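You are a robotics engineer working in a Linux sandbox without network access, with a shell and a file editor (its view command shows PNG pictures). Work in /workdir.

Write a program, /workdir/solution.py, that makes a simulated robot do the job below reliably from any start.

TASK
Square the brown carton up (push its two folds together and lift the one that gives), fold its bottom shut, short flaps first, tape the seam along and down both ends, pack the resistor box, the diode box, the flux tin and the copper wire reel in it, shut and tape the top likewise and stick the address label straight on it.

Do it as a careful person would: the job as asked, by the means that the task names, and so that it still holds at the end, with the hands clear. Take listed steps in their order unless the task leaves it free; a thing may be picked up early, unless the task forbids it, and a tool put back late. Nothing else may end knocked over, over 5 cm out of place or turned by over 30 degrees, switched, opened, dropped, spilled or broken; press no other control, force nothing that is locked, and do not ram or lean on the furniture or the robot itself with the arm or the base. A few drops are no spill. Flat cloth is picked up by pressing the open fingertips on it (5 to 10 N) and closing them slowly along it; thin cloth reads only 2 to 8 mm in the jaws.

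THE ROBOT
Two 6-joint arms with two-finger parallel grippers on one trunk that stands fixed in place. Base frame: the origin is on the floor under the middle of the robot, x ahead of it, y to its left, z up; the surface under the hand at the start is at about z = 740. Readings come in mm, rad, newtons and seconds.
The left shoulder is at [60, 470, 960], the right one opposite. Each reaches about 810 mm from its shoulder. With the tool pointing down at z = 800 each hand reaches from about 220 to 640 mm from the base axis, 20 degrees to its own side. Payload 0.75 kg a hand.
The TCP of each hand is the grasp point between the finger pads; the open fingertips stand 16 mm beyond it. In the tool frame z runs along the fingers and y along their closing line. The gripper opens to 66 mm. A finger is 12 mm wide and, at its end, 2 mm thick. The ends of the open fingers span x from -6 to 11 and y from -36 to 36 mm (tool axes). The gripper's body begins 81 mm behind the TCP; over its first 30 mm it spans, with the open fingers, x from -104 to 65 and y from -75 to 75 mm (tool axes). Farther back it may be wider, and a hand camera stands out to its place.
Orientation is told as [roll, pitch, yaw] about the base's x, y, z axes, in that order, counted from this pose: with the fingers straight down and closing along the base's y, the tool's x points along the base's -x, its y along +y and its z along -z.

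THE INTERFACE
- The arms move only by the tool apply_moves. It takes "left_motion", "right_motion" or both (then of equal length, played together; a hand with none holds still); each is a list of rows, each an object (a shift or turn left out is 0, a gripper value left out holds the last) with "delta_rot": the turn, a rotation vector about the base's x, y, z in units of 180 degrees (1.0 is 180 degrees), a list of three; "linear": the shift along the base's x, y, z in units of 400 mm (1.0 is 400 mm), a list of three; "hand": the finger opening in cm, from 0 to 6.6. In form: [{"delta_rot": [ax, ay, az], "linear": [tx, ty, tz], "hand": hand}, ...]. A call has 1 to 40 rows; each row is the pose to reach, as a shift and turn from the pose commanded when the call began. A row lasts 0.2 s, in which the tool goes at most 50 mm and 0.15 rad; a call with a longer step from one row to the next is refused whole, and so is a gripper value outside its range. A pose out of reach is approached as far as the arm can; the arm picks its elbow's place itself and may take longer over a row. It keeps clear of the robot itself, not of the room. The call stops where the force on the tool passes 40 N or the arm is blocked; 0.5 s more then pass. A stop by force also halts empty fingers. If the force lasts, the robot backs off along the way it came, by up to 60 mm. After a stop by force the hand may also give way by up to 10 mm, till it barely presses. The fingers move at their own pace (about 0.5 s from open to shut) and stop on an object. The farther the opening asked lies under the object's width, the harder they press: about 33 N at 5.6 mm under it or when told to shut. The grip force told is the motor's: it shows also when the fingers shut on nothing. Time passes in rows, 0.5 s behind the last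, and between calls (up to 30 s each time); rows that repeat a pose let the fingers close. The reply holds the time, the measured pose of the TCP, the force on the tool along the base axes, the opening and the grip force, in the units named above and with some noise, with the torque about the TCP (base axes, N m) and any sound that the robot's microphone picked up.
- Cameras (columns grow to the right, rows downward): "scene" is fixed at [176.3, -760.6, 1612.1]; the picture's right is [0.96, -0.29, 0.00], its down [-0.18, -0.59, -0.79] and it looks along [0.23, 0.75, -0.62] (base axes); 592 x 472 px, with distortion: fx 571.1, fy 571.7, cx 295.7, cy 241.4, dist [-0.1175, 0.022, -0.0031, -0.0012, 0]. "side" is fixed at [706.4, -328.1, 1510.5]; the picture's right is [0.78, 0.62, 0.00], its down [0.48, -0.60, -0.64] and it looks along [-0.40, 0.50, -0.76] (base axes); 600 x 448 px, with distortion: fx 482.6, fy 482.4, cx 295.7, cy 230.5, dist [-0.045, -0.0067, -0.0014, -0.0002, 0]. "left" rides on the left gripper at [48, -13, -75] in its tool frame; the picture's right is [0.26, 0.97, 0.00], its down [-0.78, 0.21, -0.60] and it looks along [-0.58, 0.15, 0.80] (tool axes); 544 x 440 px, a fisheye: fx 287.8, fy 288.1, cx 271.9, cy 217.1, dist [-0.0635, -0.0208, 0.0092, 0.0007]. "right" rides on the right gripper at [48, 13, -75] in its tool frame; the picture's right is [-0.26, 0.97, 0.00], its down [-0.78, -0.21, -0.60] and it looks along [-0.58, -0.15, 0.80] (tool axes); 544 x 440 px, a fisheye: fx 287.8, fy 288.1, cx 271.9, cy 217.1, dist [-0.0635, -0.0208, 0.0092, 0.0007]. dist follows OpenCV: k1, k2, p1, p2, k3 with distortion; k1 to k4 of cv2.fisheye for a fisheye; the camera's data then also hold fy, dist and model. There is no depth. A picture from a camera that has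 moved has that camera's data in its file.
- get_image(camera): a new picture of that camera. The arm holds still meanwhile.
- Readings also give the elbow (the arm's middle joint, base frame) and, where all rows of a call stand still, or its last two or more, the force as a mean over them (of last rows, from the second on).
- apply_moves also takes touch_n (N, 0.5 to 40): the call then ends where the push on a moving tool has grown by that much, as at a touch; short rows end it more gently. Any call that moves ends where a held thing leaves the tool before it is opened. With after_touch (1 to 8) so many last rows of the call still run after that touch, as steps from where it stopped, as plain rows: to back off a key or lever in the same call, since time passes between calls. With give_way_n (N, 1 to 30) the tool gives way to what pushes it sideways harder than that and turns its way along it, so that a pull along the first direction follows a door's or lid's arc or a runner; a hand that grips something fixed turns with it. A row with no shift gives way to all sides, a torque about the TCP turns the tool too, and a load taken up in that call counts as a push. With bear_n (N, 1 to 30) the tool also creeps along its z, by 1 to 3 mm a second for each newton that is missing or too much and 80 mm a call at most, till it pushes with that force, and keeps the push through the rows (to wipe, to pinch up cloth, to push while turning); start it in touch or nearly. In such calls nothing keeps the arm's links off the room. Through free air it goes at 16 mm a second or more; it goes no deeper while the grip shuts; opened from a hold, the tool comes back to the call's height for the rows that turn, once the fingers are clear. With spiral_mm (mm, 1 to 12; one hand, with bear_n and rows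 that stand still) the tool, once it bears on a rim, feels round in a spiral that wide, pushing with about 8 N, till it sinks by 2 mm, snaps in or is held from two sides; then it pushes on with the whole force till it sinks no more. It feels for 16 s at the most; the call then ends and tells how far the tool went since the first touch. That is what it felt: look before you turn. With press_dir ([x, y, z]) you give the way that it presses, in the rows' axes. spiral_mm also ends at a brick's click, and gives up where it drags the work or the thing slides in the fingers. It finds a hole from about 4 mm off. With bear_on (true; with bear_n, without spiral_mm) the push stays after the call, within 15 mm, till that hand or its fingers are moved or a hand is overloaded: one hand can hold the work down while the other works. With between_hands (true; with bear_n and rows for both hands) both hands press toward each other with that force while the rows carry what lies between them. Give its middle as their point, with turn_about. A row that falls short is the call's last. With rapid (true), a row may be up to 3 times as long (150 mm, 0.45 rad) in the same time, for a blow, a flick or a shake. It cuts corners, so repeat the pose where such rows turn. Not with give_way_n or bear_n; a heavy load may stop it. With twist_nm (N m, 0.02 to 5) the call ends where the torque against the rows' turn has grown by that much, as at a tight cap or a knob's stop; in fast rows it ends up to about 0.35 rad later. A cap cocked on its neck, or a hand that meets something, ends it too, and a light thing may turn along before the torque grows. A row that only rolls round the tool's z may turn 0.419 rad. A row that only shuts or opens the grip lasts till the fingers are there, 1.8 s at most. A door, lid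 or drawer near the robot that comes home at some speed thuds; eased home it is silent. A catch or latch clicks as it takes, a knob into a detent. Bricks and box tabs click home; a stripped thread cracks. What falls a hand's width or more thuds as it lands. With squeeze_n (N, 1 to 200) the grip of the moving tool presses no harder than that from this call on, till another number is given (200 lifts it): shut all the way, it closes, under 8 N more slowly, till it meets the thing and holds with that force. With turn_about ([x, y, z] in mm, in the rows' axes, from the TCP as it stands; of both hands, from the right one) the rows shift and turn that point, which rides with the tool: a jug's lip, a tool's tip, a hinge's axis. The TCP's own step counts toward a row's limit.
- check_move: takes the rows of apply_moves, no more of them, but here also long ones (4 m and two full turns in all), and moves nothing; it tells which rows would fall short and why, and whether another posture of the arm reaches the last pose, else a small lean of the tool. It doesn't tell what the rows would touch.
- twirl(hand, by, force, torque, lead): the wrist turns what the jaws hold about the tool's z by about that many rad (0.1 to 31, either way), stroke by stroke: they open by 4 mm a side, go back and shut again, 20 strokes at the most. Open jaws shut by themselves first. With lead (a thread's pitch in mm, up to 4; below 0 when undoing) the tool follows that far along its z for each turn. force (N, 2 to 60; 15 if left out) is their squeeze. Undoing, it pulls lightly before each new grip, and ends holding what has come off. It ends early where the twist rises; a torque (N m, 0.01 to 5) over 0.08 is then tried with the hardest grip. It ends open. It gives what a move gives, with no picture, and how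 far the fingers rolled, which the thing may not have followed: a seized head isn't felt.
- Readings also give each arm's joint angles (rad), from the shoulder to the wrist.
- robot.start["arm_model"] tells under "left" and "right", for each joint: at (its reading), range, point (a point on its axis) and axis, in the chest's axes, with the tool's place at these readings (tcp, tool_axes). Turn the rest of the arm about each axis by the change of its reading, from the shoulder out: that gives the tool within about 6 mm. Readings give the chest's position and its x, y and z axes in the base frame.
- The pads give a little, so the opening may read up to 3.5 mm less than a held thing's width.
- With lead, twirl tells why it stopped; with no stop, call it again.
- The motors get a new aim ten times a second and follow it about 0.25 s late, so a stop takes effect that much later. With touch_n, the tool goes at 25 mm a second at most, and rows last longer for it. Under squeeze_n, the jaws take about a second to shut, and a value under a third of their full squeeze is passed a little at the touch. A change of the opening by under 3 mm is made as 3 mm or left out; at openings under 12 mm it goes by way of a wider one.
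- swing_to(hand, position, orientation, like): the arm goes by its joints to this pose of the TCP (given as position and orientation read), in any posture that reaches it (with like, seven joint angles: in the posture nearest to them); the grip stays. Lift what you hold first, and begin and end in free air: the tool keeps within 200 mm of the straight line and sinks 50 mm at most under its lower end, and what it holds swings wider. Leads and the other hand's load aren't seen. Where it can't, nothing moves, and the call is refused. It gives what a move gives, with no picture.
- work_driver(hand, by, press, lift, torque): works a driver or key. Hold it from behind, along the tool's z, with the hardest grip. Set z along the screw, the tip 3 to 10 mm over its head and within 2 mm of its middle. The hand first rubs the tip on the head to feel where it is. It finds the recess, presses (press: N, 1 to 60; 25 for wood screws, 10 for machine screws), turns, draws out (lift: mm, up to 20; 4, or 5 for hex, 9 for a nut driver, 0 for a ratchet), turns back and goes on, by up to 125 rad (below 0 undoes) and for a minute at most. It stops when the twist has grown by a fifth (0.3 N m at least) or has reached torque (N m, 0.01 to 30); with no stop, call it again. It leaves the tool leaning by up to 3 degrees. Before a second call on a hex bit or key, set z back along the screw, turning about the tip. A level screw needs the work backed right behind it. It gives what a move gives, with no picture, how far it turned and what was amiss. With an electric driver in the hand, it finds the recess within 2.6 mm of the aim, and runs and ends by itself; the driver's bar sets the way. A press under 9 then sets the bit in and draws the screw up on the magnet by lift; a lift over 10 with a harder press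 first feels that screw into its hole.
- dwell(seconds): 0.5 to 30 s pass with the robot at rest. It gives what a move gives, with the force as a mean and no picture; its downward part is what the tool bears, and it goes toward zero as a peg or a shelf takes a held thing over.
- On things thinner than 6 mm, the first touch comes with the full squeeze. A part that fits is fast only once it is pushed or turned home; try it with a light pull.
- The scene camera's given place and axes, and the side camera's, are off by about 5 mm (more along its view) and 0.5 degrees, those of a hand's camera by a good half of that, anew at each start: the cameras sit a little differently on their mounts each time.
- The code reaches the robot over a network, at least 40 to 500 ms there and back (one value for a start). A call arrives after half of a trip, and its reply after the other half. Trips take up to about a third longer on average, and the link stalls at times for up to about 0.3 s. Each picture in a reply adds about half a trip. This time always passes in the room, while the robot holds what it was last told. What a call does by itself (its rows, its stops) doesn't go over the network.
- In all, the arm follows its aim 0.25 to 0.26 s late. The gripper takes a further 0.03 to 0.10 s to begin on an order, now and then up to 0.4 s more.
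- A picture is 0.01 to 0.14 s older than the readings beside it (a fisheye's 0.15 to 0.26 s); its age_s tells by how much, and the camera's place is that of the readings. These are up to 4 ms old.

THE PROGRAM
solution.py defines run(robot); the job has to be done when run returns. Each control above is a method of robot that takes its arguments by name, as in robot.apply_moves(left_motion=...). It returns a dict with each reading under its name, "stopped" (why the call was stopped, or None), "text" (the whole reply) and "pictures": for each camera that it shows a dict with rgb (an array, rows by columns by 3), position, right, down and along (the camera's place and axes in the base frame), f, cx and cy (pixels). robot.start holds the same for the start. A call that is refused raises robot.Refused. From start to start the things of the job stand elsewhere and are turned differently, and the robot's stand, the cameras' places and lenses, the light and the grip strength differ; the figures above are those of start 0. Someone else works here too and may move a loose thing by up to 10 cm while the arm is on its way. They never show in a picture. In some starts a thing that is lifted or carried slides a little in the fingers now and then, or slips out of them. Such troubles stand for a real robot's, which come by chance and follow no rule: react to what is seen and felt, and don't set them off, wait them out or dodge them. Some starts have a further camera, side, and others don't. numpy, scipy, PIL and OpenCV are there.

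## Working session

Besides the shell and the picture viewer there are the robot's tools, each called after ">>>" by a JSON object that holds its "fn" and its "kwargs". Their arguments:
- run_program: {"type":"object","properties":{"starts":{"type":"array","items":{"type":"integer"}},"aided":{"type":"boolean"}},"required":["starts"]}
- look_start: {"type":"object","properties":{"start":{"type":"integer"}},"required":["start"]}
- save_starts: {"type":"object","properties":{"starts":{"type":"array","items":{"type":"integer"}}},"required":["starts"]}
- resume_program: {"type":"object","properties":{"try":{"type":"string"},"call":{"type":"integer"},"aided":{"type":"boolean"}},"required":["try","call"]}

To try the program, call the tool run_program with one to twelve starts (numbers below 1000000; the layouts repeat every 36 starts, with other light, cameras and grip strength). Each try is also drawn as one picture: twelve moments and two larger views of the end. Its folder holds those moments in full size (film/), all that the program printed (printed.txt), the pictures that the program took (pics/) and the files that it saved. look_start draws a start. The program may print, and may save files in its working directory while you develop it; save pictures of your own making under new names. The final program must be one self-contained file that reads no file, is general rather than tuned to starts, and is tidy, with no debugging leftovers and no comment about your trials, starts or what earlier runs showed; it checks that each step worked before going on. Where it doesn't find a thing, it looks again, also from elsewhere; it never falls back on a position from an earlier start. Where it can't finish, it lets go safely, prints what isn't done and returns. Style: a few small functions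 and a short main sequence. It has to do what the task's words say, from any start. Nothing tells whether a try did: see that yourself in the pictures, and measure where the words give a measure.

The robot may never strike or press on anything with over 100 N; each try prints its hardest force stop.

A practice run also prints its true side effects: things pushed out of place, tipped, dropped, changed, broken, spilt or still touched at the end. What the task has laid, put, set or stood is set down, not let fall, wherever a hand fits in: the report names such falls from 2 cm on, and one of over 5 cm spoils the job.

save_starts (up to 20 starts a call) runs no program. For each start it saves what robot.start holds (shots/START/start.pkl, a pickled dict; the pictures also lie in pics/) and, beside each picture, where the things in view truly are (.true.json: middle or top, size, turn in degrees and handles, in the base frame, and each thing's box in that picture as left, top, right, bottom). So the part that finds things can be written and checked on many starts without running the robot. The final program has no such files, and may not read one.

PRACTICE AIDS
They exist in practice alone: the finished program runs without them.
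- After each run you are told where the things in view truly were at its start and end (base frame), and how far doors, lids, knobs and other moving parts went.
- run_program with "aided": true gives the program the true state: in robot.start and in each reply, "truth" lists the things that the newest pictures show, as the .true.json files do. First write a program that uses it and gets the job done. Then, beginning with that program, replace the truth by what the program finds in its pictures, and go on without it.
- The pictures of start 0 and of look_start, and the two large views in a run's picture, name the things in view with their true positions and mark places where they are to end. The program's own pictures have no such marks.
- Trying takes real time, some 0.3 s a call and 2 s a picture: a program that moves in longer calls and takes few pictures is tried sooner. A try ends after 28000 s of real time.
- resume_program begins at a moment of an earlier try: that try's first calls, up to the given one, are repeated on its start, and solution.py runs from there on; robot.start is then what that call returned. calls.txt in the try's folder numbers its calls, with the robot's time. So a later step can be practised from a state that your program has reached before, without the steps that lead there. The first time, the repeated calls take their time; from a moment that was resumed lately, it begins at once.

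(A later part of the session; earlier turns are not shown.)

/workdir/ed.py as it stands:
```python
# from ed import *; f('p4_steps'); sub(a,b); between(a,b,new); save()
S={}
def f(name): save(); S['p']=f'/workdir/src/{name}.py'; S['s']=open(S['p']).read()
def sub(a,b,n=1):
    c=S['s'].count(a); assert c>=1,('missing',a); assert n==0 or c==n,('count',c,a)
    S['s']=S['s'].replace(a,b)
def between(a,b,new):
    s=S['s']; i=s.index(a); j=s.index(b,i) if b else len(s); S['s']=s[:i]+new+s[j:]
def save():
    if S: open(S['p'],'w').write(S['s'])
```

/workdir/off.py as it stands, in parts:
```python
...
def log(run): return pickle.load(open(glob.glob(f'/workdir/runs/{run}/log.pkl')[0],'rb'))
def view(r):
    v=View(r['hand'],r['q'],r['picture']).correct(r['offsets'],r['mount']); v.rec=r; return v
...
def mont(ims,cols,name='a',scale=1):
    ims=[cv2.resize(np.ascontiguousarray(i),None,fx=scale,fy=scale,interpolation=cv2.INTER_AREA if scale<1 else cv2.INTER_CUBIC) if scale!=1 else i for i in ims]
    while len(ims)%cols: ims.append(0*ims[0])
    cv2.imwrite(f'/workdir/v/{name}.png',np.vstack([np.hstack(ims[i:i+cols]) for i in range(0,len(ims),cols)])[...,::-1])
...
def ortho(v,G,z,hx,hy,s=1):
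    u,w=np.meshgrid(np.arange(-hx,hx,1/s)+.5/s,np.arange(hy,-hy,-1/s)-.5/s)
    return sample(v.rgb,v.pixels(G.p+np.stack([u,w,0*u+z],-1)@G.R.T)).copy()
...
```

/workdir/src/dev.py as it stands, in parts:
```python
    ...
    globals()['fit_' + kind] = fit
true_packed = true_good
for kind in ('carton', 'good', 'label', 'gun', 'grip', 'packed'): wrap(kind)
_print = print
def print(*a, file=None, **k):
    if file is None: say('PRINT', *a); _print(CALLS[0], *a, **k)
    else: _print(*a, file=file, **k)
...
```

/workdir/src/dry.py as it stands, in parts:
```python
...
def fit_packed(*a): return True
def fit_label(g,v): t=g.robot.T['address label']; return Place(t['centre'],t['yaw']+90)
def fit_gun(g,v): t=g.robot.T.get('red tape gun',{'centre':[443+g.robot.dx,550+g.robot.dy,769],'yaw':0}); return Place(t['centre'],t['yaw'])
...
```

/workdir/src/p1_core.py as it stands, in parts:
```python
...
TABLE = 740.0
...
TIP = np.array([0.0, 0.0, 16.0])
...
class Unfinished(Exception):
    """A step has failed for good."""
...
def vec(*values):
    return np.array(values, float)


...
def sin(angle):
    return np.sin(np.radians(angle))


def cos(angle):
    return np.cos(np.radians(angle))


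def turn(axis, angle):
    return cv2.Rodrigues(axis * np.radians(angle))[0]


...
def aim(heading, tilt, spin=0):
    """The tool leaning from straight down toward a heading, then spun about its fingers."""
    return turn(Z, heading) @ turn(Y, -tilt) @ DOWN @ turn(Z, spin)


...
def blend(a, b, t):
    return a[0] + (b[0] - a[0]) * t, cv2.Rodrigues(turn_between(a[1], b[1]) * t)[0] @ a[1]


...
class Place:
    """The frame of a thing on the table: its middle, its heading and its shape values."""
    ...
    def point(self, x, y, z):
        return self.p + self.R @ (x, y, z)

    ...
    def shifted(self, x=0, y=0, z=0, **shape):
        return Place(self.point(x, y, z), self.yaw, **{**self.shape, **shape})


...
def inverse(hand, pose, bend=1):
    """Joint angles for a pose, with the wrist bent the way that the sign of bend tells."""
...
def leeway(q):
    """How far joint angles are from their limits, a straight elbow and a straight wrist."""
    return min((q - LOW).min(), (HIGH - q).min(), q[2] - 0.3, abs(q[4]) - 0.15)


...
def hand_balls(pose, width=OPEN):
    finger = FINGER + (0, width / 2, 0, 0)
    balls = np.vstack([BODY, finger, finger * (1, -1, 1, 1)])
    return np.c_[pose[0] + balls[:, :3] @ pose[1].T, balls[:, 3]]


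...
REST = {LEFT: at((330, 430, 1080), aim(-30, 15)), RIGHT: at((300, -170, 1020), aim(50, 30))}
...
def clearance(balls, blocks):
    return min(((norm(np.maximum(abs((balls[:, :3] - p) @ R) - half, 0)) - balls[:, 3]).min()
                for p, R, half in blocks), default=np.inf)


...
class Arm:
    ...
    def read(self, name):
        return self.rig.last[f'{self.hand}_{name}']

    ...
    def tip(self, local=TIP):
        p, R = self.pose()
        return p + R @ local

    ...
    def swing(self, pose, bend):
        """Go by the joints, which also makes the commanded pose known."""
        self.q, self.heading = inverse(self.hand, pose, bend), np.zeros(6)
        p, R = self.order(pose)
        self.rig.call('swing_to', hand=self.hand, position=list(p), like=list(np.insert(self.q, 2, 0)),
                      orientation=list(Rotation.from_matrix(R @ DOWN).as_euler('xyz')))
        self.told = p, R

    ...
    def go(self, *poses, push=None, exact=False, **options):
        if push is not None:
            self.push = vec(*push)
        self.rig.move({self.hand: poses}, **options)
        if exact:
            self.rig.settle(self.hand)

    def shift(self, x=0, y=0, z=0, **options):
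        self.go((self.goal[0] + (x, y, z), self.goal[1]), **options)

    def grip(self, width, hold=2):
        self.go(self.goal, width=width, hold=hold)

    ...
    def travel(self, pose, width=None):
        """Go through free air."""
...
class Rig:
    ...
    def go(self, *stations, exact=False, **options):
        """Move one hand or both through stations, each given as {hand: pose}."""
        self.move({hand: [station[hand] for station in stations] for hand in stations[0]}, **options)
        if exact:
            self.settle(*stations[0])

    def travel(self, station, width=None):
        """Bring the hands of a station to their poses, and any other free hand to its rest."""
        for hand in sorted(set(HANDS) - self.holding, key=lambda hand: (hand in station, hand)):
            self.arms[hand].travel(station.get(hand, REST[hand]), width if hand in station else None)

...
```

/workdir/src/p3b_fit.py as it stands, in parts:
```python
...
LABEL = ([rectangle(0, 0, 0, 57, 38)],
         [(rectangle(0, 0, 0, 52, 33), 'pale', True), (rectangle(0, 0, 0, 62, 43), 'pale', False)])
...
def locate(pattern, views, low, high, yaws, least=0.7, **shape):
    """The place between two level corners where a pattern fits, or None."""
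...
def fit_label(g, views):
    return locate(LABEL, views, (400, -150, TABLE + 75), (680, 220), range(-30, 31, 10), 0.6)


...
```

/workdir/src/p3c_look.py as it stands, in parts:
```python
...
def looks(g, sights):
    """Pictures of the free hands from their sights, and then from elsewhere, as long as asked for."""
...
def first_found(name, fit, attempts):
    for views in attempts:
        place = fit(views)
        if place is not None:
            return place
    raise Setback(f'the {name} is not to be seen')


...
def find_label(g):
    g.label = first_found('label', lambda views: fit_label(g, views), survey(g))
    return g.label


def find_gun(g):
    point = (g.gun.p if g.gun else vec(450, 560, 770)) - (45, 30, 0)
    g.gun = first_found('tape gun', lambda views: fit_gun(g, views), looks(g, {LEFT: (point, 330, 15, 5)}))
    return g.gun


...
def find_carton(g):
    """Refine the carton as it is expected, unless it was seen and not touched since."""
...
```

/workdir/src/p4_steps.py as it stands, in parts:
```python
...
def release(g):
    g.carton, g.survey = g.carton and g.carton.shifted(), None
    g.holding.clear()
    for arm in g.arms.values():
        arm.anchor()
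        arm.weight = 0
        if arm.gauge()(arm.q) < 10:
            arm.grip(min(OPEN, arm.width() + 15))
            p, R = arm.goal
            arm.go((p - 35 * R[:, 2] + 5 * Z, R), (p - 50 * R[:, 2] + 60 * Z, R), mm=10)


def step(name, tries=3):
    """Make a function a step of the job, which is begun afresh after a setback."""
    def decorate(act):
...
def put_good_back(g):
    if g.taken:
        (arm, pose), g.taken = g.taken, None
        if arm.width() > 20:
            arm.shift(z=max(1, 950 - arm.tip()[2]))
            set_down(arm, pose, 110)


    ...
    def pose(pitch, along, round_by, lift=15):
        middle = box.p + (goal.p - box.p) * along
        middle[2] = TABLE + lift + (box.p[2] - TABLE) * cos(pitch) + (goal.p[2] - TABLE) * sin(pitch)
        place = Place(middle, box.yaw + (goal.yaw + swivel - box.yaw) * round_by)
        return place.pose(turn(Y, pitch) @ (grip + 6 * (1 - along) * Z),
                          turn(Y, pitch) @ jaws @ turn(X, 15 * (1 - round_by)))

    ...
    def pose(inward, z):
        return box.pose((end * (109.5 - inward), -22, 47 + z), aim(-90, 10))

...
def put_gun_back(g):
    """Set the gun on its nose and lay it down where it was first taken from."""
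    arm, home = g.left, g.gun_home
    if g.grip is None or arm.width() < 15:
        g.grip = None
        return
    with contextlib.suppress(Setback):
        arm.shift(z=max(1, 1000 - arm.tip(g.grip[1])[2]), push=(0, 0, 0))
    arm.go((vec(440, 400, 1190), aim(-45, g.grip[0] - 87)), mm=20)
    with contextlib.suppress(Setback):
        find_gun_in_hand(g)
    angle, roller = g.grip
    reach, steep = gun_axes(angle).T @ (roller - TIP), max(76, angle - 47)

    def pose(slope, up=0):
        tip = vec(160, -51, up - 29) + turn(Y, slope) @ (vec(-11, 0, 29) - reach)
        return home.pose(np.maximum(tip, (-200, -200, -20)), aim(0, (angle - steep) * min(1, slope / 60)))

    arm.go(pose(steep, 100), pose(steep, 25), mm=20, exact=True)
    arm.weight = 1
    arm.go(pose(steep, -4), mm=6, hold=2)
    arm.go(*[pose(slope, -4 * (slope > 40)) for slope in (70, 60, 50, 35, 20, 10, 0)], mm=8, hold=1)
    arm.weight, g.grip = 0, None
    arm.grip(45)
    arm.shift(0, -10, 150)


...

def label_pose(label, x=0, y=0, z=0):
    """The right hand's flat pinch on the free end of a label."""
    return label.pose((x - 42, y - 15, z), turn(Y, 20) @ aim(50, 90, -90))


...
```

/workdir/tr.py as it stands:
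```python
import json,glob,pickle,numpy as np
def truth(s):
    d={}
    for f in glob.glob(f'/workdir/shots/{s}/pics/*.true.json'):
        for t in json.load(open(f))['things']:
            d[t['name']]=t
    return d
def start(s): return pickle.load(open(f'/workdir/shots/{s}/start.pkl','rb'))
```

```bash
cd /workdir; cat > t23.py <<'E'
from off import *
exec(open('src/p3c_look.py').read()); exec(open('src/p4_steps.py').read())
from tr import truth
def lp(label,s,back=0,x=0,z=0): return label.pose((x-42-back*cos(s),-15-back*sin(s),z),turn(Y,20)@aim(s,90,-90))
rows=[]
for n in range(36):
    t=truth(n)['address label']; L=Place(t['centre'],t['yaw']+90); dy=50*(n in (11,12,14,16,24,26,29,31,32)); o=[]
    for s in (20,30,40,50):
        P=[lp(L,s,64,0,120),lp(L,s,53,0,15),lp(L,s,31,0,3),lp(L,s),lp(L,s,0,-12,25),lp(L,s,0,-40,130)]
        lw=min(leeway(inverse(RIGHT,p,-1)) for p in P); B=np.vstack([hand_balls(p,24) for p in P])
        c=clearance(B,[(vec(520,-200+dy,765),np.eye(3),vec(80,50,25))]); o.append('%5.2f %4d'%(lw,c))
    print('%2d'%n,L.p[:2].round(),'%4d'%L.yaw,' | '.join(o))
for s in (20,30,40,50):
    for yaw in (29,35,41):
        sp=Place((378,186,792.5),yaw).shifted(0,-32,54); P=[lp(sp,s,0,12,100),lp(sp,s,0,0,8),lp(sp,s,39,0,8),lp(sp,s,108,0,60),lp(sp,s,135,0,140)]
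        print(s,yaw,['%.2f'%leeway(inverse(RIGHT,p,-1)) for p in P], '%d'%clearance(hand_balls(P[1],0)[:15],[(vec(378,186,792.5),turn(Z,yaw),vec(114,79,54))]),end='; ')
    print()
E
python3 t23.py
```

```text
 0 [490. -16.]   -4  0.44   72 |  0.47   53 |  0.47   34 |  0.46   17
 1 [575. -29.]   -2  0.38   32 |  0.38   22 |  0.35   12 |  0.37   -7
 2 [545. -37.]   11  0.37   24 |  0.35    7 |  0.43   -8 |  0.40  -16
 3 [584. -27.]    6  0.36   27 |  0.29    4 |  0.34  -15 |  0.34  -22
 4 [579. -29.]    4  0.40   28 |  0.31   13 |  0.34   -6 |  0.36  -16
 5 [551.  -7.]   -4  0.36   47 |  0.39   34 |  0.38   19 |  0.38   11
 6 [556.   4.]   -3  0.34   53 |  0.37   36 |  0.35   21 |  0.36   12
 7 [585. -26.]  -22  0.20   64 |  0.27   48 |  0.31   29 |  0.33   14
 8 [565. -47.]    6  0.39   16 |  0.34   -1 |  0.39  -16 |  0.39  -22
 9 [573. -23.]  -18  0.25   59 |  0.31   43 |  0.35   26 |  0.35   12
10 [556. -50.]  -28  0.23   63 |  0.31   45 |  0.35   27 |  0.37   12
11 [550.  47.]   10  0.33   32 |  0.25   24 |  0.28   10 |  0.30  -11
12 [545.  25.]    0  0.33   32 |  0.36   23 |  0.33   15 |  0.35    8
13 [545. -25.]    0  0.42   32 |  0.41   23 |  0.38   15 |  0.41    8
14 [555.  65.]   11  0.29   36 |  0.22   26 |  0.24   13 |  0.26   -7
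15 [504. -41.]    4  0.50   42 |  0.45   28 |  0.45   16 |  0.47    8
16 [561. -16.]  -26  0.16   47 |  0.25   30 |  0.30   17 |  0.33    8
17 [610. -43.]   18  0.22  -16 |  0.32  -20 |  0.33  -22 |  0.26  -22
18 [542. -64.]   17  0.34   10 |  0.40   -2 |  0.46  -16 |  0.40  -22
19 [589. -52.]   19  0.26  -16 |  0.36  -20 |  0.37  -22 |  0.30  -22
20 [549.  13.]  -12  0.26   79 |  0.31   62 |  0.34   42 |  0.35   24
21 [560. -25.]  -20  0.26   64 |  0.32   46 |  0.35   30 |  0.36   14
22 [545. -25.]    0  0.42   32 |  0.41   23 |  0.38   15 |  0.41    8
23 [538. -31.]  -30  0.18   89 |  0.27   70 |  0.33   50 |  0.35   31
24 [558.  74.]   -3  0.17   69 |  0.23   48 |  0.25   32 |  0.25   20
25 [561.   2.]   -8  0.30   60 |  0.34   43 |  0.36   25 |  0.35   14
26 [530. -24.]    1  0.44   27 |  0.43   17 |  0.40    8 |  0.42    2
27 [555. -63.]    2  0.47   25 |  0.39   10 |  0.41   -1 |  0.43  -15
28 [549. -23.]  -10  0.35   48 |  0.39   32 |  0.41   20 |  0.40   11
29 [586.  70.]    2  0.18   51 |  0.22   37 |  0.19   24 |  0.21    3
30 [569. -45.]   -5  0.40   28 |  0.42   21 |  0.38   10 |  0.40   -4
31 [521.  40.]   -2  0.31   51 |  0.35   34 |  0.37   20 |  0.36   11
32 [575.   7.]  -14  0.22   38 |  0.28   26 |  0.31   16 |  0.32    8
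33 [565.  20.]   -1  0.31   59 |  0.34   41 |  0.31   27 |  0.33   17
34 [565. -12.]    0  0.37   38 |  0.37   25 |  0.34   18 |  0.37    1
35 [550.  10.]    5  0.38   44 |  0.33   28 |  0.33   19 |  0.35   10
20 29 ['0.20', '0.36', '0.45', '0.50', '0.37'] 16; 20 35 ['0.10', '0.31', '0.41', '0.45', '0.26'] 16; 20 41 ['0.06', '0.29', '0.40', '0.43', '0.22'] 16; 
30 29 ['0.12', '0.35', '0.45', '0.48', '0.28'] 12; 30 35 ['0.13', '0.35', '0.45', '0.48', '0.28'] 12; 30 41 ['0.20', '0.37', '0.47', '0.51', '0.36'] 12; 
40 29 ['0.22', '0.42', '0.51', '0.56', '0.38'] 15; 40 35 ['0.30', '0.41', '0.49', '0.60', '0.47'] 15; 40 41 ['0.40', '0.38', '0.46', '0.65', '0.59'] 15; 
50 29 ['0.40', '0.39', '0.46', '0.69', '0.59'] 23; 50 35 ['0.50', '0.35', '0.43', '0.67', '0.70'] 23; 50 41 ['0.46', '0.31', '0.38', '0.61', '0.81'] 23; 
```

```bash
cd /workdir; python3 - <<'E'
from tr import truth
import glob,cv2,numpy as np
for n in (8,17,18,19,11):
    T=truth(n); print(n,{k:(*map(round,t['centre']),*map(round,t.get('size',[]))) for k,t in T.items() if not any(w in k for w in ('carton','resistor','diode','tin','reel','label','gun','goal'))})
ims=[cv2.imread(f'shots/{n}/pics/000_scene.png')[150:472,150:592] for n in (8,17,18,19)]
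cv2.imwrite('v/a.png',cv2.resize(np.vstack([np.hstack(ims[:2]),np.hstack(ims[2:])]),None,fx=1.3,fy=1.3))
E
```

```text
8 {'black banana plug': (329, -192, 746, 13, 13, 51), 'blue banana plug': (391, -189, 746, 13, 13, 51), 'green banana plug': (298, -225, 746, 13, 13, 51)}
17 {}
18 {}
19 {'black banana plug': (329, -191, 746, 13, 13, 51), 'blue banana plug': (391, -188, 746, 13, 13, 51), 'red banana plug': (360, -226, 746, 13, 13, 51), 'green banana plug': (298, -224, 746, 13, 13, 51), 'yellow banana plug': (422, -222, 746, 13, 13, 51)}
11 {'black banana plug': (329, -142, 746, 13, 13, 51), 'blue banana plug': (391, -139, 746, 13, 13, 51), 'green banana plug': (298, -175, 746, 13, 13, 51), 'red banana plug': (360, -177, 746, 13, 13, 51), 'yellow banana plug': (422, -173, 746, 13, 13, 51)}
```

View /workdir/v/a.png

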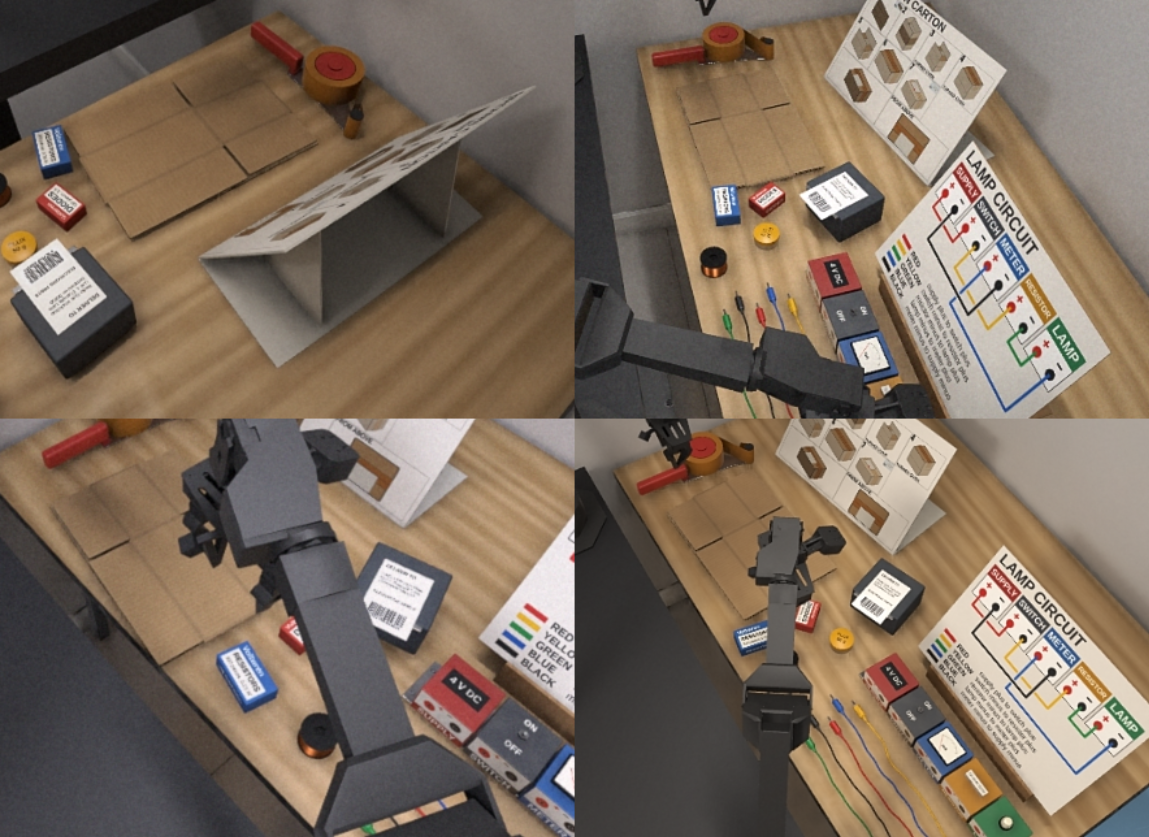

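```bash
cd /workdir; cat > t24.py <<'E'
from off import *
L=log('094_start8'); vs=[view(e['views'][0]) for e in L[:9]]
G=Place((480,-160,0),0); ims=[]
for z in (780,790,800):
  for k in (0,1,4):
    im=ortho(vs[k],G,z,100,100,1.5)
    for a in range(0,300,75): im[a,::3]=255; im[::3,a]=255
    ims.append(im)
mont(ims,3)
E
python3 t24.py
```

```text
(no output)
```

View /workdir/v/a.png

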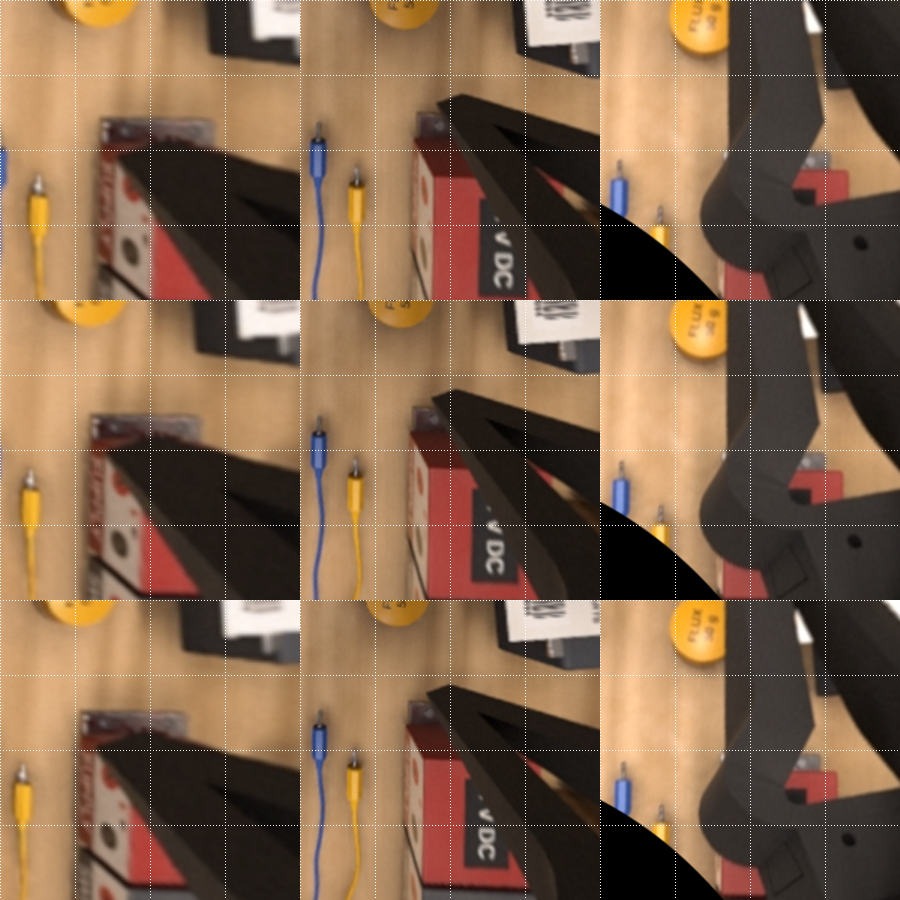

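```bash
cd /workdir; cat > t23.py <<'E'
from off import *
exec(open('src/p3c_look.py').read()); exec(open('src/p4_steps.py').read())
from tr import truth
def lp(label,s,back=0,x=0,z=0,t=20): return label.pose((x-42-back*cos(s),-15-back*sin(s),z),turn(Y,t)@aim(s,90,-90))
def lw(P): return min(leeway(inverse(RIGHT,blend(a,b,t),-1)) for a,b in zip(P,P[1:]) for t in np.linspace(0,1,9))
for n in range(36):
    t=truth(n)['address label']; L=Place(t['centre'],t['yaw']+90); dy=50*(n in (11,12,14,16,24,26,29,31,32)); dx=50*(n in(17,24,29))-50*(n==15); o=[]
    sp=Place((378,186,792.5),35).shifted(0,-32,54)
    for H in (20,26,32):
        s=min(50,H-L.yaw)
        P=[lp(L,s,64,0,120,10),lp(L,s,53,0,15),lp(L,s,31,0,3),lp(L,s),lp(L,s,0,-12,25),lp(L,s,0,-40,90),lp(L,s,0,-40,130,10)]
        Q=[P[-1],lp(sp,s,0,12,90,10),lp(sp,s,0,12,70),lp(sp,s,0,0,8),lp(sp,s,39,0,8),lp(sp,s,108,0,60),lp(sp,s,135,0,140,10)]
        B=np.vstack([hand_balls(p,24) for p in P]); Bq=np.vstack([hand_balls(p,12)[:15] for p in Q])
        c=clearance(B,[(vec(500+dx,-208+dy,767),np.eye(3),vec(50,50,30))]); o.append('s%2d %5.2f %5.2f %3d %3d'%(s,lw(P),lw(Q),c,clearance(Bq,[(vec(378,186,792.5),turn(Z,35),vec(114,79,54))])))
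    print('%2d'%n,' | '.join(o))
E
python3 t23.py
```

```text
 0 s24  0.45  0.16  72  14 | s30  0.47  0.20  60  12 | s36  0.47  0.28  48  13
 1 s22  0.39  0.16  27  15 | s28  0.40  0.18  20  13 | s34  0.40  0.25  15  13
 2 s 9  0.45  0.29  28  20 | s15  0.47  0.21  23  18 | s21  0.46  0.16  19  15
 3 s14  0.38  0.22  28  18 | s20  0.40  0.16  23  16 | s26  0.39  0.17  18  13
 4 s16  0.39  0.20  28  18 | s22  0.40  0.16  22  15 | s28  0.41  0.18  17  13
 5 s24  0.37  0.16  44  14 | s30  0.39  0.20  35  12 | s36  0.40  0.28  24  13
 6 s23  0.35  0.16  52  14 | s29  0.37  0.19  41  13 | s35  0.38  0.26  28  13
 7 s42  0.32  0.38  27  17 | s48  0.33  0.37  15  22 | s50  0.33  0.35  12  23
 8 s14  0.44  0.22  23  18 | s20  0.45  0.16  20  16 | s26  0.45  0.17  16  13
 9 s38  0.34  0.31  32  14 | s44  0.35  0.39  20  18 | s50  0.35  0.35   9  23
10 s48  0.37  0.37  16  22 | s50  0.37  0.35  13  23 | s50  0.37  0.35  13  23
11 s10  0.29  0.28  44  19 | s16  0.32  0.20  37  18 | s22  0.34  0.16  27  15
12 s20  0.33  0.16  33  16 | s26  0.35  0.17  24  13 | s32  0.36  0.22  17  13
13 s20  0.42  0.16  33  16 | s26  0.43  0.17  24  13 | s32  0.44  0.22  17  13
14 s 9  0.24  0.29  57  20 | s15  0.27  0.21  46  18 | s21  0.30  0.16  35  15
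15 s16  0.49  0.20  24  18 | s22  0.50  0.16  19  15 | s28  0.51  0.18  15  13
16 s46  0.32  0.38   7  20 | s50  0.33  0.35   2  23 | s50  0.33  0.35   2  23
17 s 2  0.38  0.37  27  20 | s 8  0.36  0.31  23  20 | s14  0.32  0.22  13  18
18 s 3  0.49  0.40  27  20 | s 9  0.50  0.29  21  20 | s15  0.47  0.21  15  18
19 s 1  0.42  0.35  10  20 | s 7  0.40  0.33   0  20 | s13  0.37  0.23  -9  19
20 s32  0.32  0.22  64  13 | s38  0.34  0.31  53  14 | s44  0.35  0.39  39  18
21 s40  0.35  0.34  33  15 | s46  0.36  0.38  24  20 | s50  0.36  0.35  16  23
22 s20  0.42  0.16  33  16 | s26  0.43  0.17  24  13 | s32  0.44  0.22  17  13
23 s50  0.35  0.35  38  23 | s50  0.35  0.35  38  23 | s50  0.35  0.35  38  23
24 s23  0.19  0.16  84  14 | s29  0.22  0.19  73  13 | s35  0.24  0.26  62  13
25 s28  0.34  0.18  51  13 | s34  0.35  0.25  39  13 | s40  0.36  0.34  26  15
26 s19  0.43  0.17  31  16 | s25  0.45  0.16  23  13 | s31  0.46  0.21  16  12
27 s18  0.47  0.18  21  17 | s24  0.48  0.16  17  14 | s30  0.48  0.20  14  12
28 s30  0.39  0.20  34  12 | s36  0.40  0.28  25  13 | s42  0.41  0.38  17  17
29 s18  0.17  0.18  67  17 | s24  0.20  0.16  57  14 | s30  0.22  0.20  46  12
30 s25  0.41  0.16  20  13 | s31  0.42  0.21  14  12 | s37  0.42  0.29  10  14
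31 s22  0.32  0.16  53  15 | s28  0.35  0.18  42  13 | s34  0.36  0.25  31  13
32 s34  0.29  0.25  19  13 | s40  0.31  0.34  12  15 | s46  0.32  0.38   6  20
33 s21  0.31  0.16  62  15 | s27  0.33  0.17  49  13 | s33  0.34  0.23  37  13
34 s20  0.37  0.16  38  16 | s26  0.39  0.17  28  13 | s32  0.40  0.22  19  13
35 s15  0.36  0.21  55  18 | s21  0.38  0.16  46  15 | s27  0.39  0.17  33  13
```

```bash
cd /workdir; python3 - <<'E'
from ed import *
f('p4_steps')
between("def label_pose(",None,'''def label_pose(label, back=0, x=0, z=0):
    """The right hand's flat pinch on the free end of a label, at a slant to its length."""
    slant, tilt = label.shape['slant'], np.interp(z, (70, 100), (20, 10))
    return label.pose((x - 42 - back * cos(slant), -15 - back * sin(slant), z), turn(Y, tilt) @ aim(slant, 90, -90))


def take_label(g, label):
    g.travel({})
    g.right.swing(label_pose(label, 64, 0, 120), -1)
    g.right.go(label_pose(label, 53, 0, 15), width=24, exact=True)
    g.right.go(label_pose(label, 31, 0, 3), mm=6, exact=True)
    g.right.go(label_pose(label), mm=5, exact=True)
    g.right.grip(0)
    g.right.go(*[label_pose(label, 0, x, z) for x, z in ((-5, 8), (-12, 25), (-25, 50), (-40, 90), (-40, 130))], mm=6)


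def lay_label(g, spot):
    """Lower the label till its far end sticks, hold that down, let go and press the near end."""
    def finger(x, z):
        return spot.pose((x, 0, z), aim(-80, 10))

    g.right.go(label_pose(spot, 0, 12, 95), label_pose(spot, 0, 12, 70), exact=True)
    g.right.go(*[label_pose(spot, 0, x, z) for x, z in ((12, 55), (8, 40), (4, 25), (1, 12), (0, 8))], mm=4, hold=1)
    g.left.travel(finger(25, 100), 40)
    g.left.go(finger(25, 25), exact=True)
    g.left.go(finger(25, -2), push=(0, 0, -8), mm=5, hold=3)
    g.right.grip(12)
    g.right.go(label_pose(spot, 39, 0, 8), mm=4)
    g.right.go(label_pose(spot, 108, 0, 60), label_pose(spot, 135, 0, 140))
    g.left.go(finger(25, 15), finger(-35, 15), push=(0, 0, 0))
    g.left.go(finger(-35, -2), push=(0, 0, -8), mm=5, hold=3)
    g.left.go(finger(-35, 100), push=(0, 0, 0))
    g.right.swing(REST[RIGHT], 1)


@step('stick the label on')
def stick_label(g):
    box = find_carton(g)
    g.survey = None
    label = find_label(g)
    slant = min(42, 17 - label.yaw)
    take_label(g, label.shifted(slant=slant))
    lay_label(g, box.shifted(0, -32, 54, slant=slant))
    if abs(find_stuck_label(g).yaw - box.yaw) > 8:
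        raise Unfinished('stick the label on straight')
''')
sub('''            arm.go((p - 35 * R[:, 2] + 5 * Z, R), (p - 50 * R[:, 2] + 60 * Z, R), mm=10)
''','''            arm.go((p - 35 * R[:, 2] + 5 * Z, R), (p - 50 * R[:, 2] + 60 * Z, R), mm=10)
        if arm.q[4] < 0:
            arm.rise(980)
            arm.swing(REST[arm.hand], 1)
''')
sub("arm.shift(z=max(1, 950 - arm.tip()[2]))","arm.rise(950)")
sub("arm.shift(z=max(1, 1000 - arm.tip(g.grip[1])[2]), push=(0, 0, 0))","arm.rise(1000, g.grip[1])")
f('p1_core')
sub('''    def grip(self, width, hold=2):''','''    def rise(self, height, local=TIP):
        self.shift(z=max(1, height - self.tip(local)[2]), push=(0, 0, 0))

    def grip(self, width, hold=2):''')
f('p3c_look')
sub('''def find_gun(g):''','''def find_stuck_label(g):
    sights = {LEFT: (g.carton.point(0, -30, 55), 270, -50, 0)}
    return first_found('label', lambda views: fit_stuck(g, views), looks(g, sights))


def find_gun(g):''')
f('p3b_fit')
sub('''(400, -150, TABLE + 75), (680, 220), range(-30, 31, 10), 0.6)
''','''(450, -150, TABLE + 75), (680, 220), range(-30, 31, 10), 0.6)


def fit_stuck(g, views):
    top = g.carton.point(0, 0, 55)
    return locate(LABEL, views, top - (80, 80, 0), top + (80, 80, 0), g.carton.yaw + np.arange(-30, 31, 10), 0.6)
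''')
f('dev')
sub("true_packed = true_good\nfor kind in ('carton', 'good', 'label', 'gun', 'grip', 'packed')","true_packed, true_stuck = true_good, true_label\nfor kind in ('carton', 'good', 'label', 'gun', 'grip', 'packed', 'stuck')")
f('dry')
sub("def fit_label(g,v):","def fit_stuck(g,v): return g.carton\ndef fit_label(g,v):")
save()
E
python3 src/dry.py 19 x | cut -c1-200; python3 mk.py quit=8
```

```text
19  r 322,28 >606,75,-60  d 447,18 >417,-37,-90  calls 767 pics 100 t 1342 cpu 10
      square_up/cage_folds : ltable 1, rtable -7, rgoods 1
      square_up/pop/press_folds : ltable -10
      shut/fold_shorts/push_shorts/fold : rlim 7
      stick_label/take_label : rfeeder -5
      stick_label/lay_label : gap 9, rcarton -19
```

>>> {"fn": "run_program", "kwargs": {"starts": [11,12,13,14,15,16,17,18,19,20,21,22], "aided": true}}

```text
start 11: the program ran to its end; ended at 506 s after 271 calls; force stops 0; side effects: none; picture: runs/095_start11/film.png
truly, at the start (base frame, mm): resistor box middle [330.0, 131.0, 755.0], turned -6.0 degrees; brown carton inside top [471.0, 393.0, 818.0], turned -90.0 degrees; diode box middle [440.0, 62.0, 754.0], turned 129.0 degrees; flux tin middle [408.0, -56.0, 753.0], turned -114.0 degrees; copper wire reel middle [310.0, -6.0, 756.0], turned -13.0 degrees; address label middle [550.0, 47.0, 815.0], turned -80.0 degrees; black banana plug middle [329.0, -142.0, 746.0], turned 90.0 degrees; blue banana plug middle [391.0, -139.0, 746.0], turned 90.0 degrees; green banana plug middle [298.0, -175.0, 746.0], turned 90.0 degrees; red banana plug middle [360.0, -177.0, 746.0], turned 90.0 degrees; yellow banana plug middle [422.0, -173.0, 746.0], turned 90.0 degrees; brown carton front bottom flap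 middle [426.0, 392.0, 742.0], turned to 0.0 degrees (shut 90.0, open 0.0); brown carton right bottom flap middle [432.0, 207.0, 744.0], turned to -0.0 degrees (shut 90.0, open 0.0); brown carton left bottom flap middle [430.0, 428.0, 748.0], turned to 0.0 degrees (shut 90.0, open 0.0); brown carton back bottom flap middle [427.0, 243.0, 751.0], turned to 0.0 degrees (shut 90.0, open 0.0); label feeder middle [575.0, 51.0, 777.0], turned -80.0 degrees
truly, at the end (base frame, mm): resistor box middle [447.0, 117.0, 764.0], turned -85.0 degrees; brown carton inside top [322.0, 332.0, 822.0], turned -91.0 degrees; diode box middle [336.0, -77.0, 754.0], turned 180.0 degrees; flux tin middle [408.0, -56.0, 753.0], turned -114.0 degrees; copper wire reel middle [310.0, -6.0, 756.0], turned -13.0 degrees; address label middle [550.0, 47.0, 815.0], turned -80.0 degrees; brown carton right wall middle [364.0, 148.0, 742.0], turned to 2.0 degrees (shut 90.0, open 0.0); brown carton back wall middle [364.0, 184.0, 749.0], turned to 178.0 degrees (shut 90.0, open 0.0); brown carton right bottom flap middle [279.0, 150.0, 742.0], turned to 0.1 degrees (shut 90.0, open 0.0); brown carton right top flap middle [449.0, 147.0, 742.0], turned to -0.0 degrees (shut 90.0, open 0.0); brown carton back bottom flap middle [276.0, 185.0, 749.0], turned to 0.3 degrees (shut 90.0, open 0.0); brown carton back top flap middle [453.0, 182.0, 749.0], turned to 0.4 degrees (shut 90.0, open 0.0); red tape gun middle [435.0, 592.0, 769.0], turned 10.0 degrees; label feeder middle [575.0, 51.0, 777.0], turned -80.0 degrees; blue banana plug middle [391.0, -139.0, 746.0], turned 90.0 degrees; black banana plug middle [329.0, -142.0, 746.0], turned 90.0 degrees
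truly, parts that move: brown carton front bottom flap turns from 90 (shut) to 0 (open) degrees: 0 at the start, 0 to 0.1 on the way, 0.1 at the end; brown carton right bottom flap turns from 90 (shut) to 0 (open) degrees: -0 at the start, -0.2 to 0.1 on the way, 0.1 at the end; brown carton left bottom flap turns from 90 (shut) to 0 (open) degrees: 0 at the start, 0 to 0.2 on the way, 0.2 at the end; brown carton back bottom flap turns from 90 (shut) to 0 (open) degrees: 0 at the start, 0 to 0.3 on the way, 0.3 at the end; brown carton right wall turns from 90 (shut) to 0 (open) degrees: 2 at the start, 2 to 2 on the way, 2 at the end; brown carton left wall turns from 90 (shut) to 0 (open) degrees: 2 at the start, 2 to 2 on the way, 2 at the end; brown carton back wall turns from 90 (shut) to 0 (open) degrees: 178 at the start, 178 to 178 on the way, 178 at the end; brown carton left top flap turns from 90 (shut) to 0 (open) degrees: 0 at the start, -0.4 to 0 on the way, -0.4 at the end
172 square the carton up: stopped in row 5 (right hand): the arm was blocked (hand on something outside); the commanded pose is now the measured one
217 square the carton up: stopped in row 5 (right hand): the arm was blocked (hand on something outside); the commanded pose is now the measured one
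261 square the carton up: stopped in row 5 (right hand): the arm was blocked (hand on something outside); the commanded pose is now the measured one
271 Not done: square the carton up stage 2

start 12: the program ran to its end; ended at 1545 s after 763 calls; force stops 0; side effects: none; picture: runs/095_start12/film.png
truly, at the start (base frame, mm): resistor box middle [322.0, 54.0, 755.0], turned -87.0 degrees; brown carton inside top [395.0, 395.0, 818.0], turned -90.0 degrees; diode box middle [410.0, 62.0, 754.0], turned -94.0 degrees; flux tin middle [455.0, -38.0, 753.0], turned -156.0 degrees; copper wire reel middle [320.0, -46.0, 756.0], turned -90.0 degrees; address label middle [545.0, 25.0, 815.0], turned -90.0 degrees; brown carton left bottom flap middle [355.0, 430.0, 748.0], turned to 0.0 degrees (shut 90.0, open 0.0); brown carton front bottom flap middle [351.0, 395.0, 742.0], turned to 0.0 degrees (shut 90.0, open 0.0); brown carton left wall middle [440.0, 430.0, 748.0], turned to 2.0 degrees (shut 90.0, open 0.0); red tape gun middle [444.0, 600.0, 769.0], turned 0.0 degrees; brown carton left top flap middle [525.0, 430.0, 748.0], turned to 0.0 degrees (shut 90.0, open 0.0); brown carton back bottom flap middle [351.0, 245.0, 751.0], turned to 0.0 degrees (shut 90.0, open 0.0); wiring chart middle [687.0, -340.0, 894.0], turned -90.0 degrees; brown carton back wall middle [440.0, 245.0, 751.0], turned to 178.0 degrees (shut 90.0, open 0.0); brown carton right wall middle [440.0, 210.0, 744.0], turned to 2.0 degrees (shut 90.0, open 0.0); brown carton back top flap middle [529.0, 245.0, 751.0], turned to 0.0 degrees (shut 90.0, open 0.0)
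truly, at the end (base frame, mm): brown carton middle [425.0, 119.0, 792.0], turned -147.0 degrees; address label middle [401.0, 154.0, 845.0], turned -56.0 degrees; green banana plug middle [298.0, -175.0, 746.0], turned 90.0 degrees; black banana plug middle [329.0, -142.0, 746.0], turned 90.0 degrees; red banana plug middle [360.0, -177.0, 746.0], turned 90.0 degrees; blue banana plug middle [391.0, -139.0, 746.0], turned 90.0 degrees; yellow banana plug middle [422.0, -173.0, 746.0], turned 90.0 degrees; brown carton back top flap middle [357.0, 212.0, 843.0], turned to 90.2 degrees (shut 90.0, open 0.0); brown carton left top flap middle [443.0, 221.0, 836.0], turned to 94.7 degrees (shut 90.0, open 0.0); brown carton back wall middle [336.0, 244.0, 792.0], turned to 92.5 degrees (shut 90.0, open 0.0); brown carton right top flap middle [318.0, 143.0, 835.0], turned to 95.8 degrees (shut 90.0, open 0.0); brown carton right wall middle [287.0, 121.0, 792.0], turned to 87.5 degrees (shut 90.0, open 0.0); brown carton front top flap middle [404.0, 151.0, 843.0], turned to 90.4 degrees (shut 90.0, open 0.0); brown carton left wall middle [474.0, 243.0, 792.0], turned to 87.5 degrees (shut 90.0, open 0.0); red tape gun middle [444.0, 591.0, 769.0], turned 2.0 degrees; label feeder middle [571.0, 25.0, 777.0], turned -90.0 degrees
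truly, parts that move: brown carton left bottom flap turns from 90 (shut) to 0 (open) degrees: 0 at the start, 0 to 164.1 on the way, 89.7 at the end; brown carton front bottom flap turns from 90 (shut) to 0 (open) degrees: 0 at the start, -1.5 to 90.5 on the way, 90 at the end; brown carton left wall turns from 90 (shut) to 0 (open) degrees: 2 at the start, 2 to 135 on the way, 87.5 at the end; brown carton left top flap turns from 90 (shut) to 0 (open) degrees: 0 at the start, -6.2 to 170.4 on the way, 94.7 at the end; brown carton back bottom flap turns from 90 (shut) to 0 (open) degrees: 0 at the start, -5.4 to 90.4 on the way, 90 at the end; brown carton back wall turns from 90 (shut) to 0 (open) degrees: 178 at the start, 45 to 178 on the way, 92.5 at the end; brown carton right wall turns from 90 (shut) to 0 (open) degrees: 2 at the start, 2 to 135 on the way, 87.5 at the end; brown carton back top flap turns from 90 (shut) to 0 (open) degrees: 0 at the start, -94.9 to 90.5 on the way, 90.2 at the end
344 rips [2, 2, 1, 3, 5, 2, 2]
371 bare []
705 rips [3, 1, 1, 5, 2, 3, 1]
729 bare []
763 DONE t1544

start 13: the program ran to its end; ended at 1640 s after 803 calls; force stops 0; side effects: none; picture: runs/095_start13/film.png
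truly, at the start (base frame, mm): resistor box middle [296.0, 14.0, 755.0], turned 74.0 degrees; brown carton inside top [395.0, 345.0, 818.0], turned -90.0 degrees; diode box middle [450.0, 29.0, 754.0], turned 63.0 degrees; flux tin middle [406.0, -80.0, 753.0], turned -90.0 degrees; copper wire reel middle [320.0, -96.0, 756.0], turned -90.0 degrees; address label middle [545.0, -25.0, 815.0], turned -90.0 degrees; brown carton left bottom flap middle [355.0, 380.0, 748.0], turned to 0.0 degrees (shut 90.0, open 0.0); brown carton front bottom flap middle [351.0, 345.0, 742.0], turned to 0.0 degrees (shut 90.0, open 0.0); brown carton left wall middle [440.0, 380.0, 748.0], turned to 2.0 degrees (shut 90.0, open 0.0); brown carton back bottom flap middle [351.0, 195.0, 751.0], turned to 0.0 degrees (shut 90.0, open 0.0); brown carton right bottom flap middle [355.0, 160.0, 744.0], turned to -0.0 degrees (shut 90.0, open 0.0); red tape gun middle [443.0, 550.0, 769.0], turned 0.0 degrees; brown carton left top flap middle [525.0, 380.0, 748.0], turned to 0.0 degrees (shut 90.0, open 0.0); black banana plug middle [329.0, -191.0, 746.0], turned 90.0 degrees; brown carton front top flap middle [529.0, 345.0, 742.0], turned to 0.0 degrees (shut 90.0, open 0.0); brown carton back wall middle [440.0, 195.0, 751.0], turned to 178.0 degrees (shut 90.0, open 0.0)
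truly, at the end (base frame, mm): brown carton middle [418.0, 127.0, 792.0], turned -145.0 degrees; address label middle [391.0, 164.0, 845.0], turned -54.0 degrees; black banana plug middle [329.0, -191.0, 746.0], turned 90.0 degrees; green banana plug middle [298.0, -224.0, 746.0], turned 90.0 degrees; red banana plug middle [360.0, -226.0, 746.0], turned 90.0 degrees; blue banana plug middle [391.0, -188.0, 746.0], turned 90.0 degrees; yellow banana plug middle [422.0, -222.0, 746.0], turned 90.0 degrees; brown carton back top flap middle [347.0, 218.0, 843.0], turned to 90.2 degrees (shut 90.0, open 0.0); brown carton left top flap middle [433.0, 229.0, 835.0], turned to 95.5 degrees (shut 90.0, open 0.0); brown carton back wall middle [325.0, 249.0, 792.0], turned to 92.5 degrees (shut 90.0, open 0.0); brown carton right top flap middle [310.0, 146.0, 832.0], turned to 100.3 degrees (shut 90.0, open 0.0); brown carton right wall middle [280.0, 124.0, 792.0], turned to 87.5 degrees (shut 90.0, open 0.0); brown carton front top flap middle [396.0, 158.0, 843.0], turned to 90.5 degrees (shut 90.0, open 0.0); red tape gun middle [446.0, 547.0, 769.0], turned 0.0 degrees; brown carton left wall middle [463.0, 252.0, 792.0], turned to 87.5 degrees (shut 90.0, open 0.0); label feeder middle [571.0, -25.0, 777.0], turned -90.0 degrees
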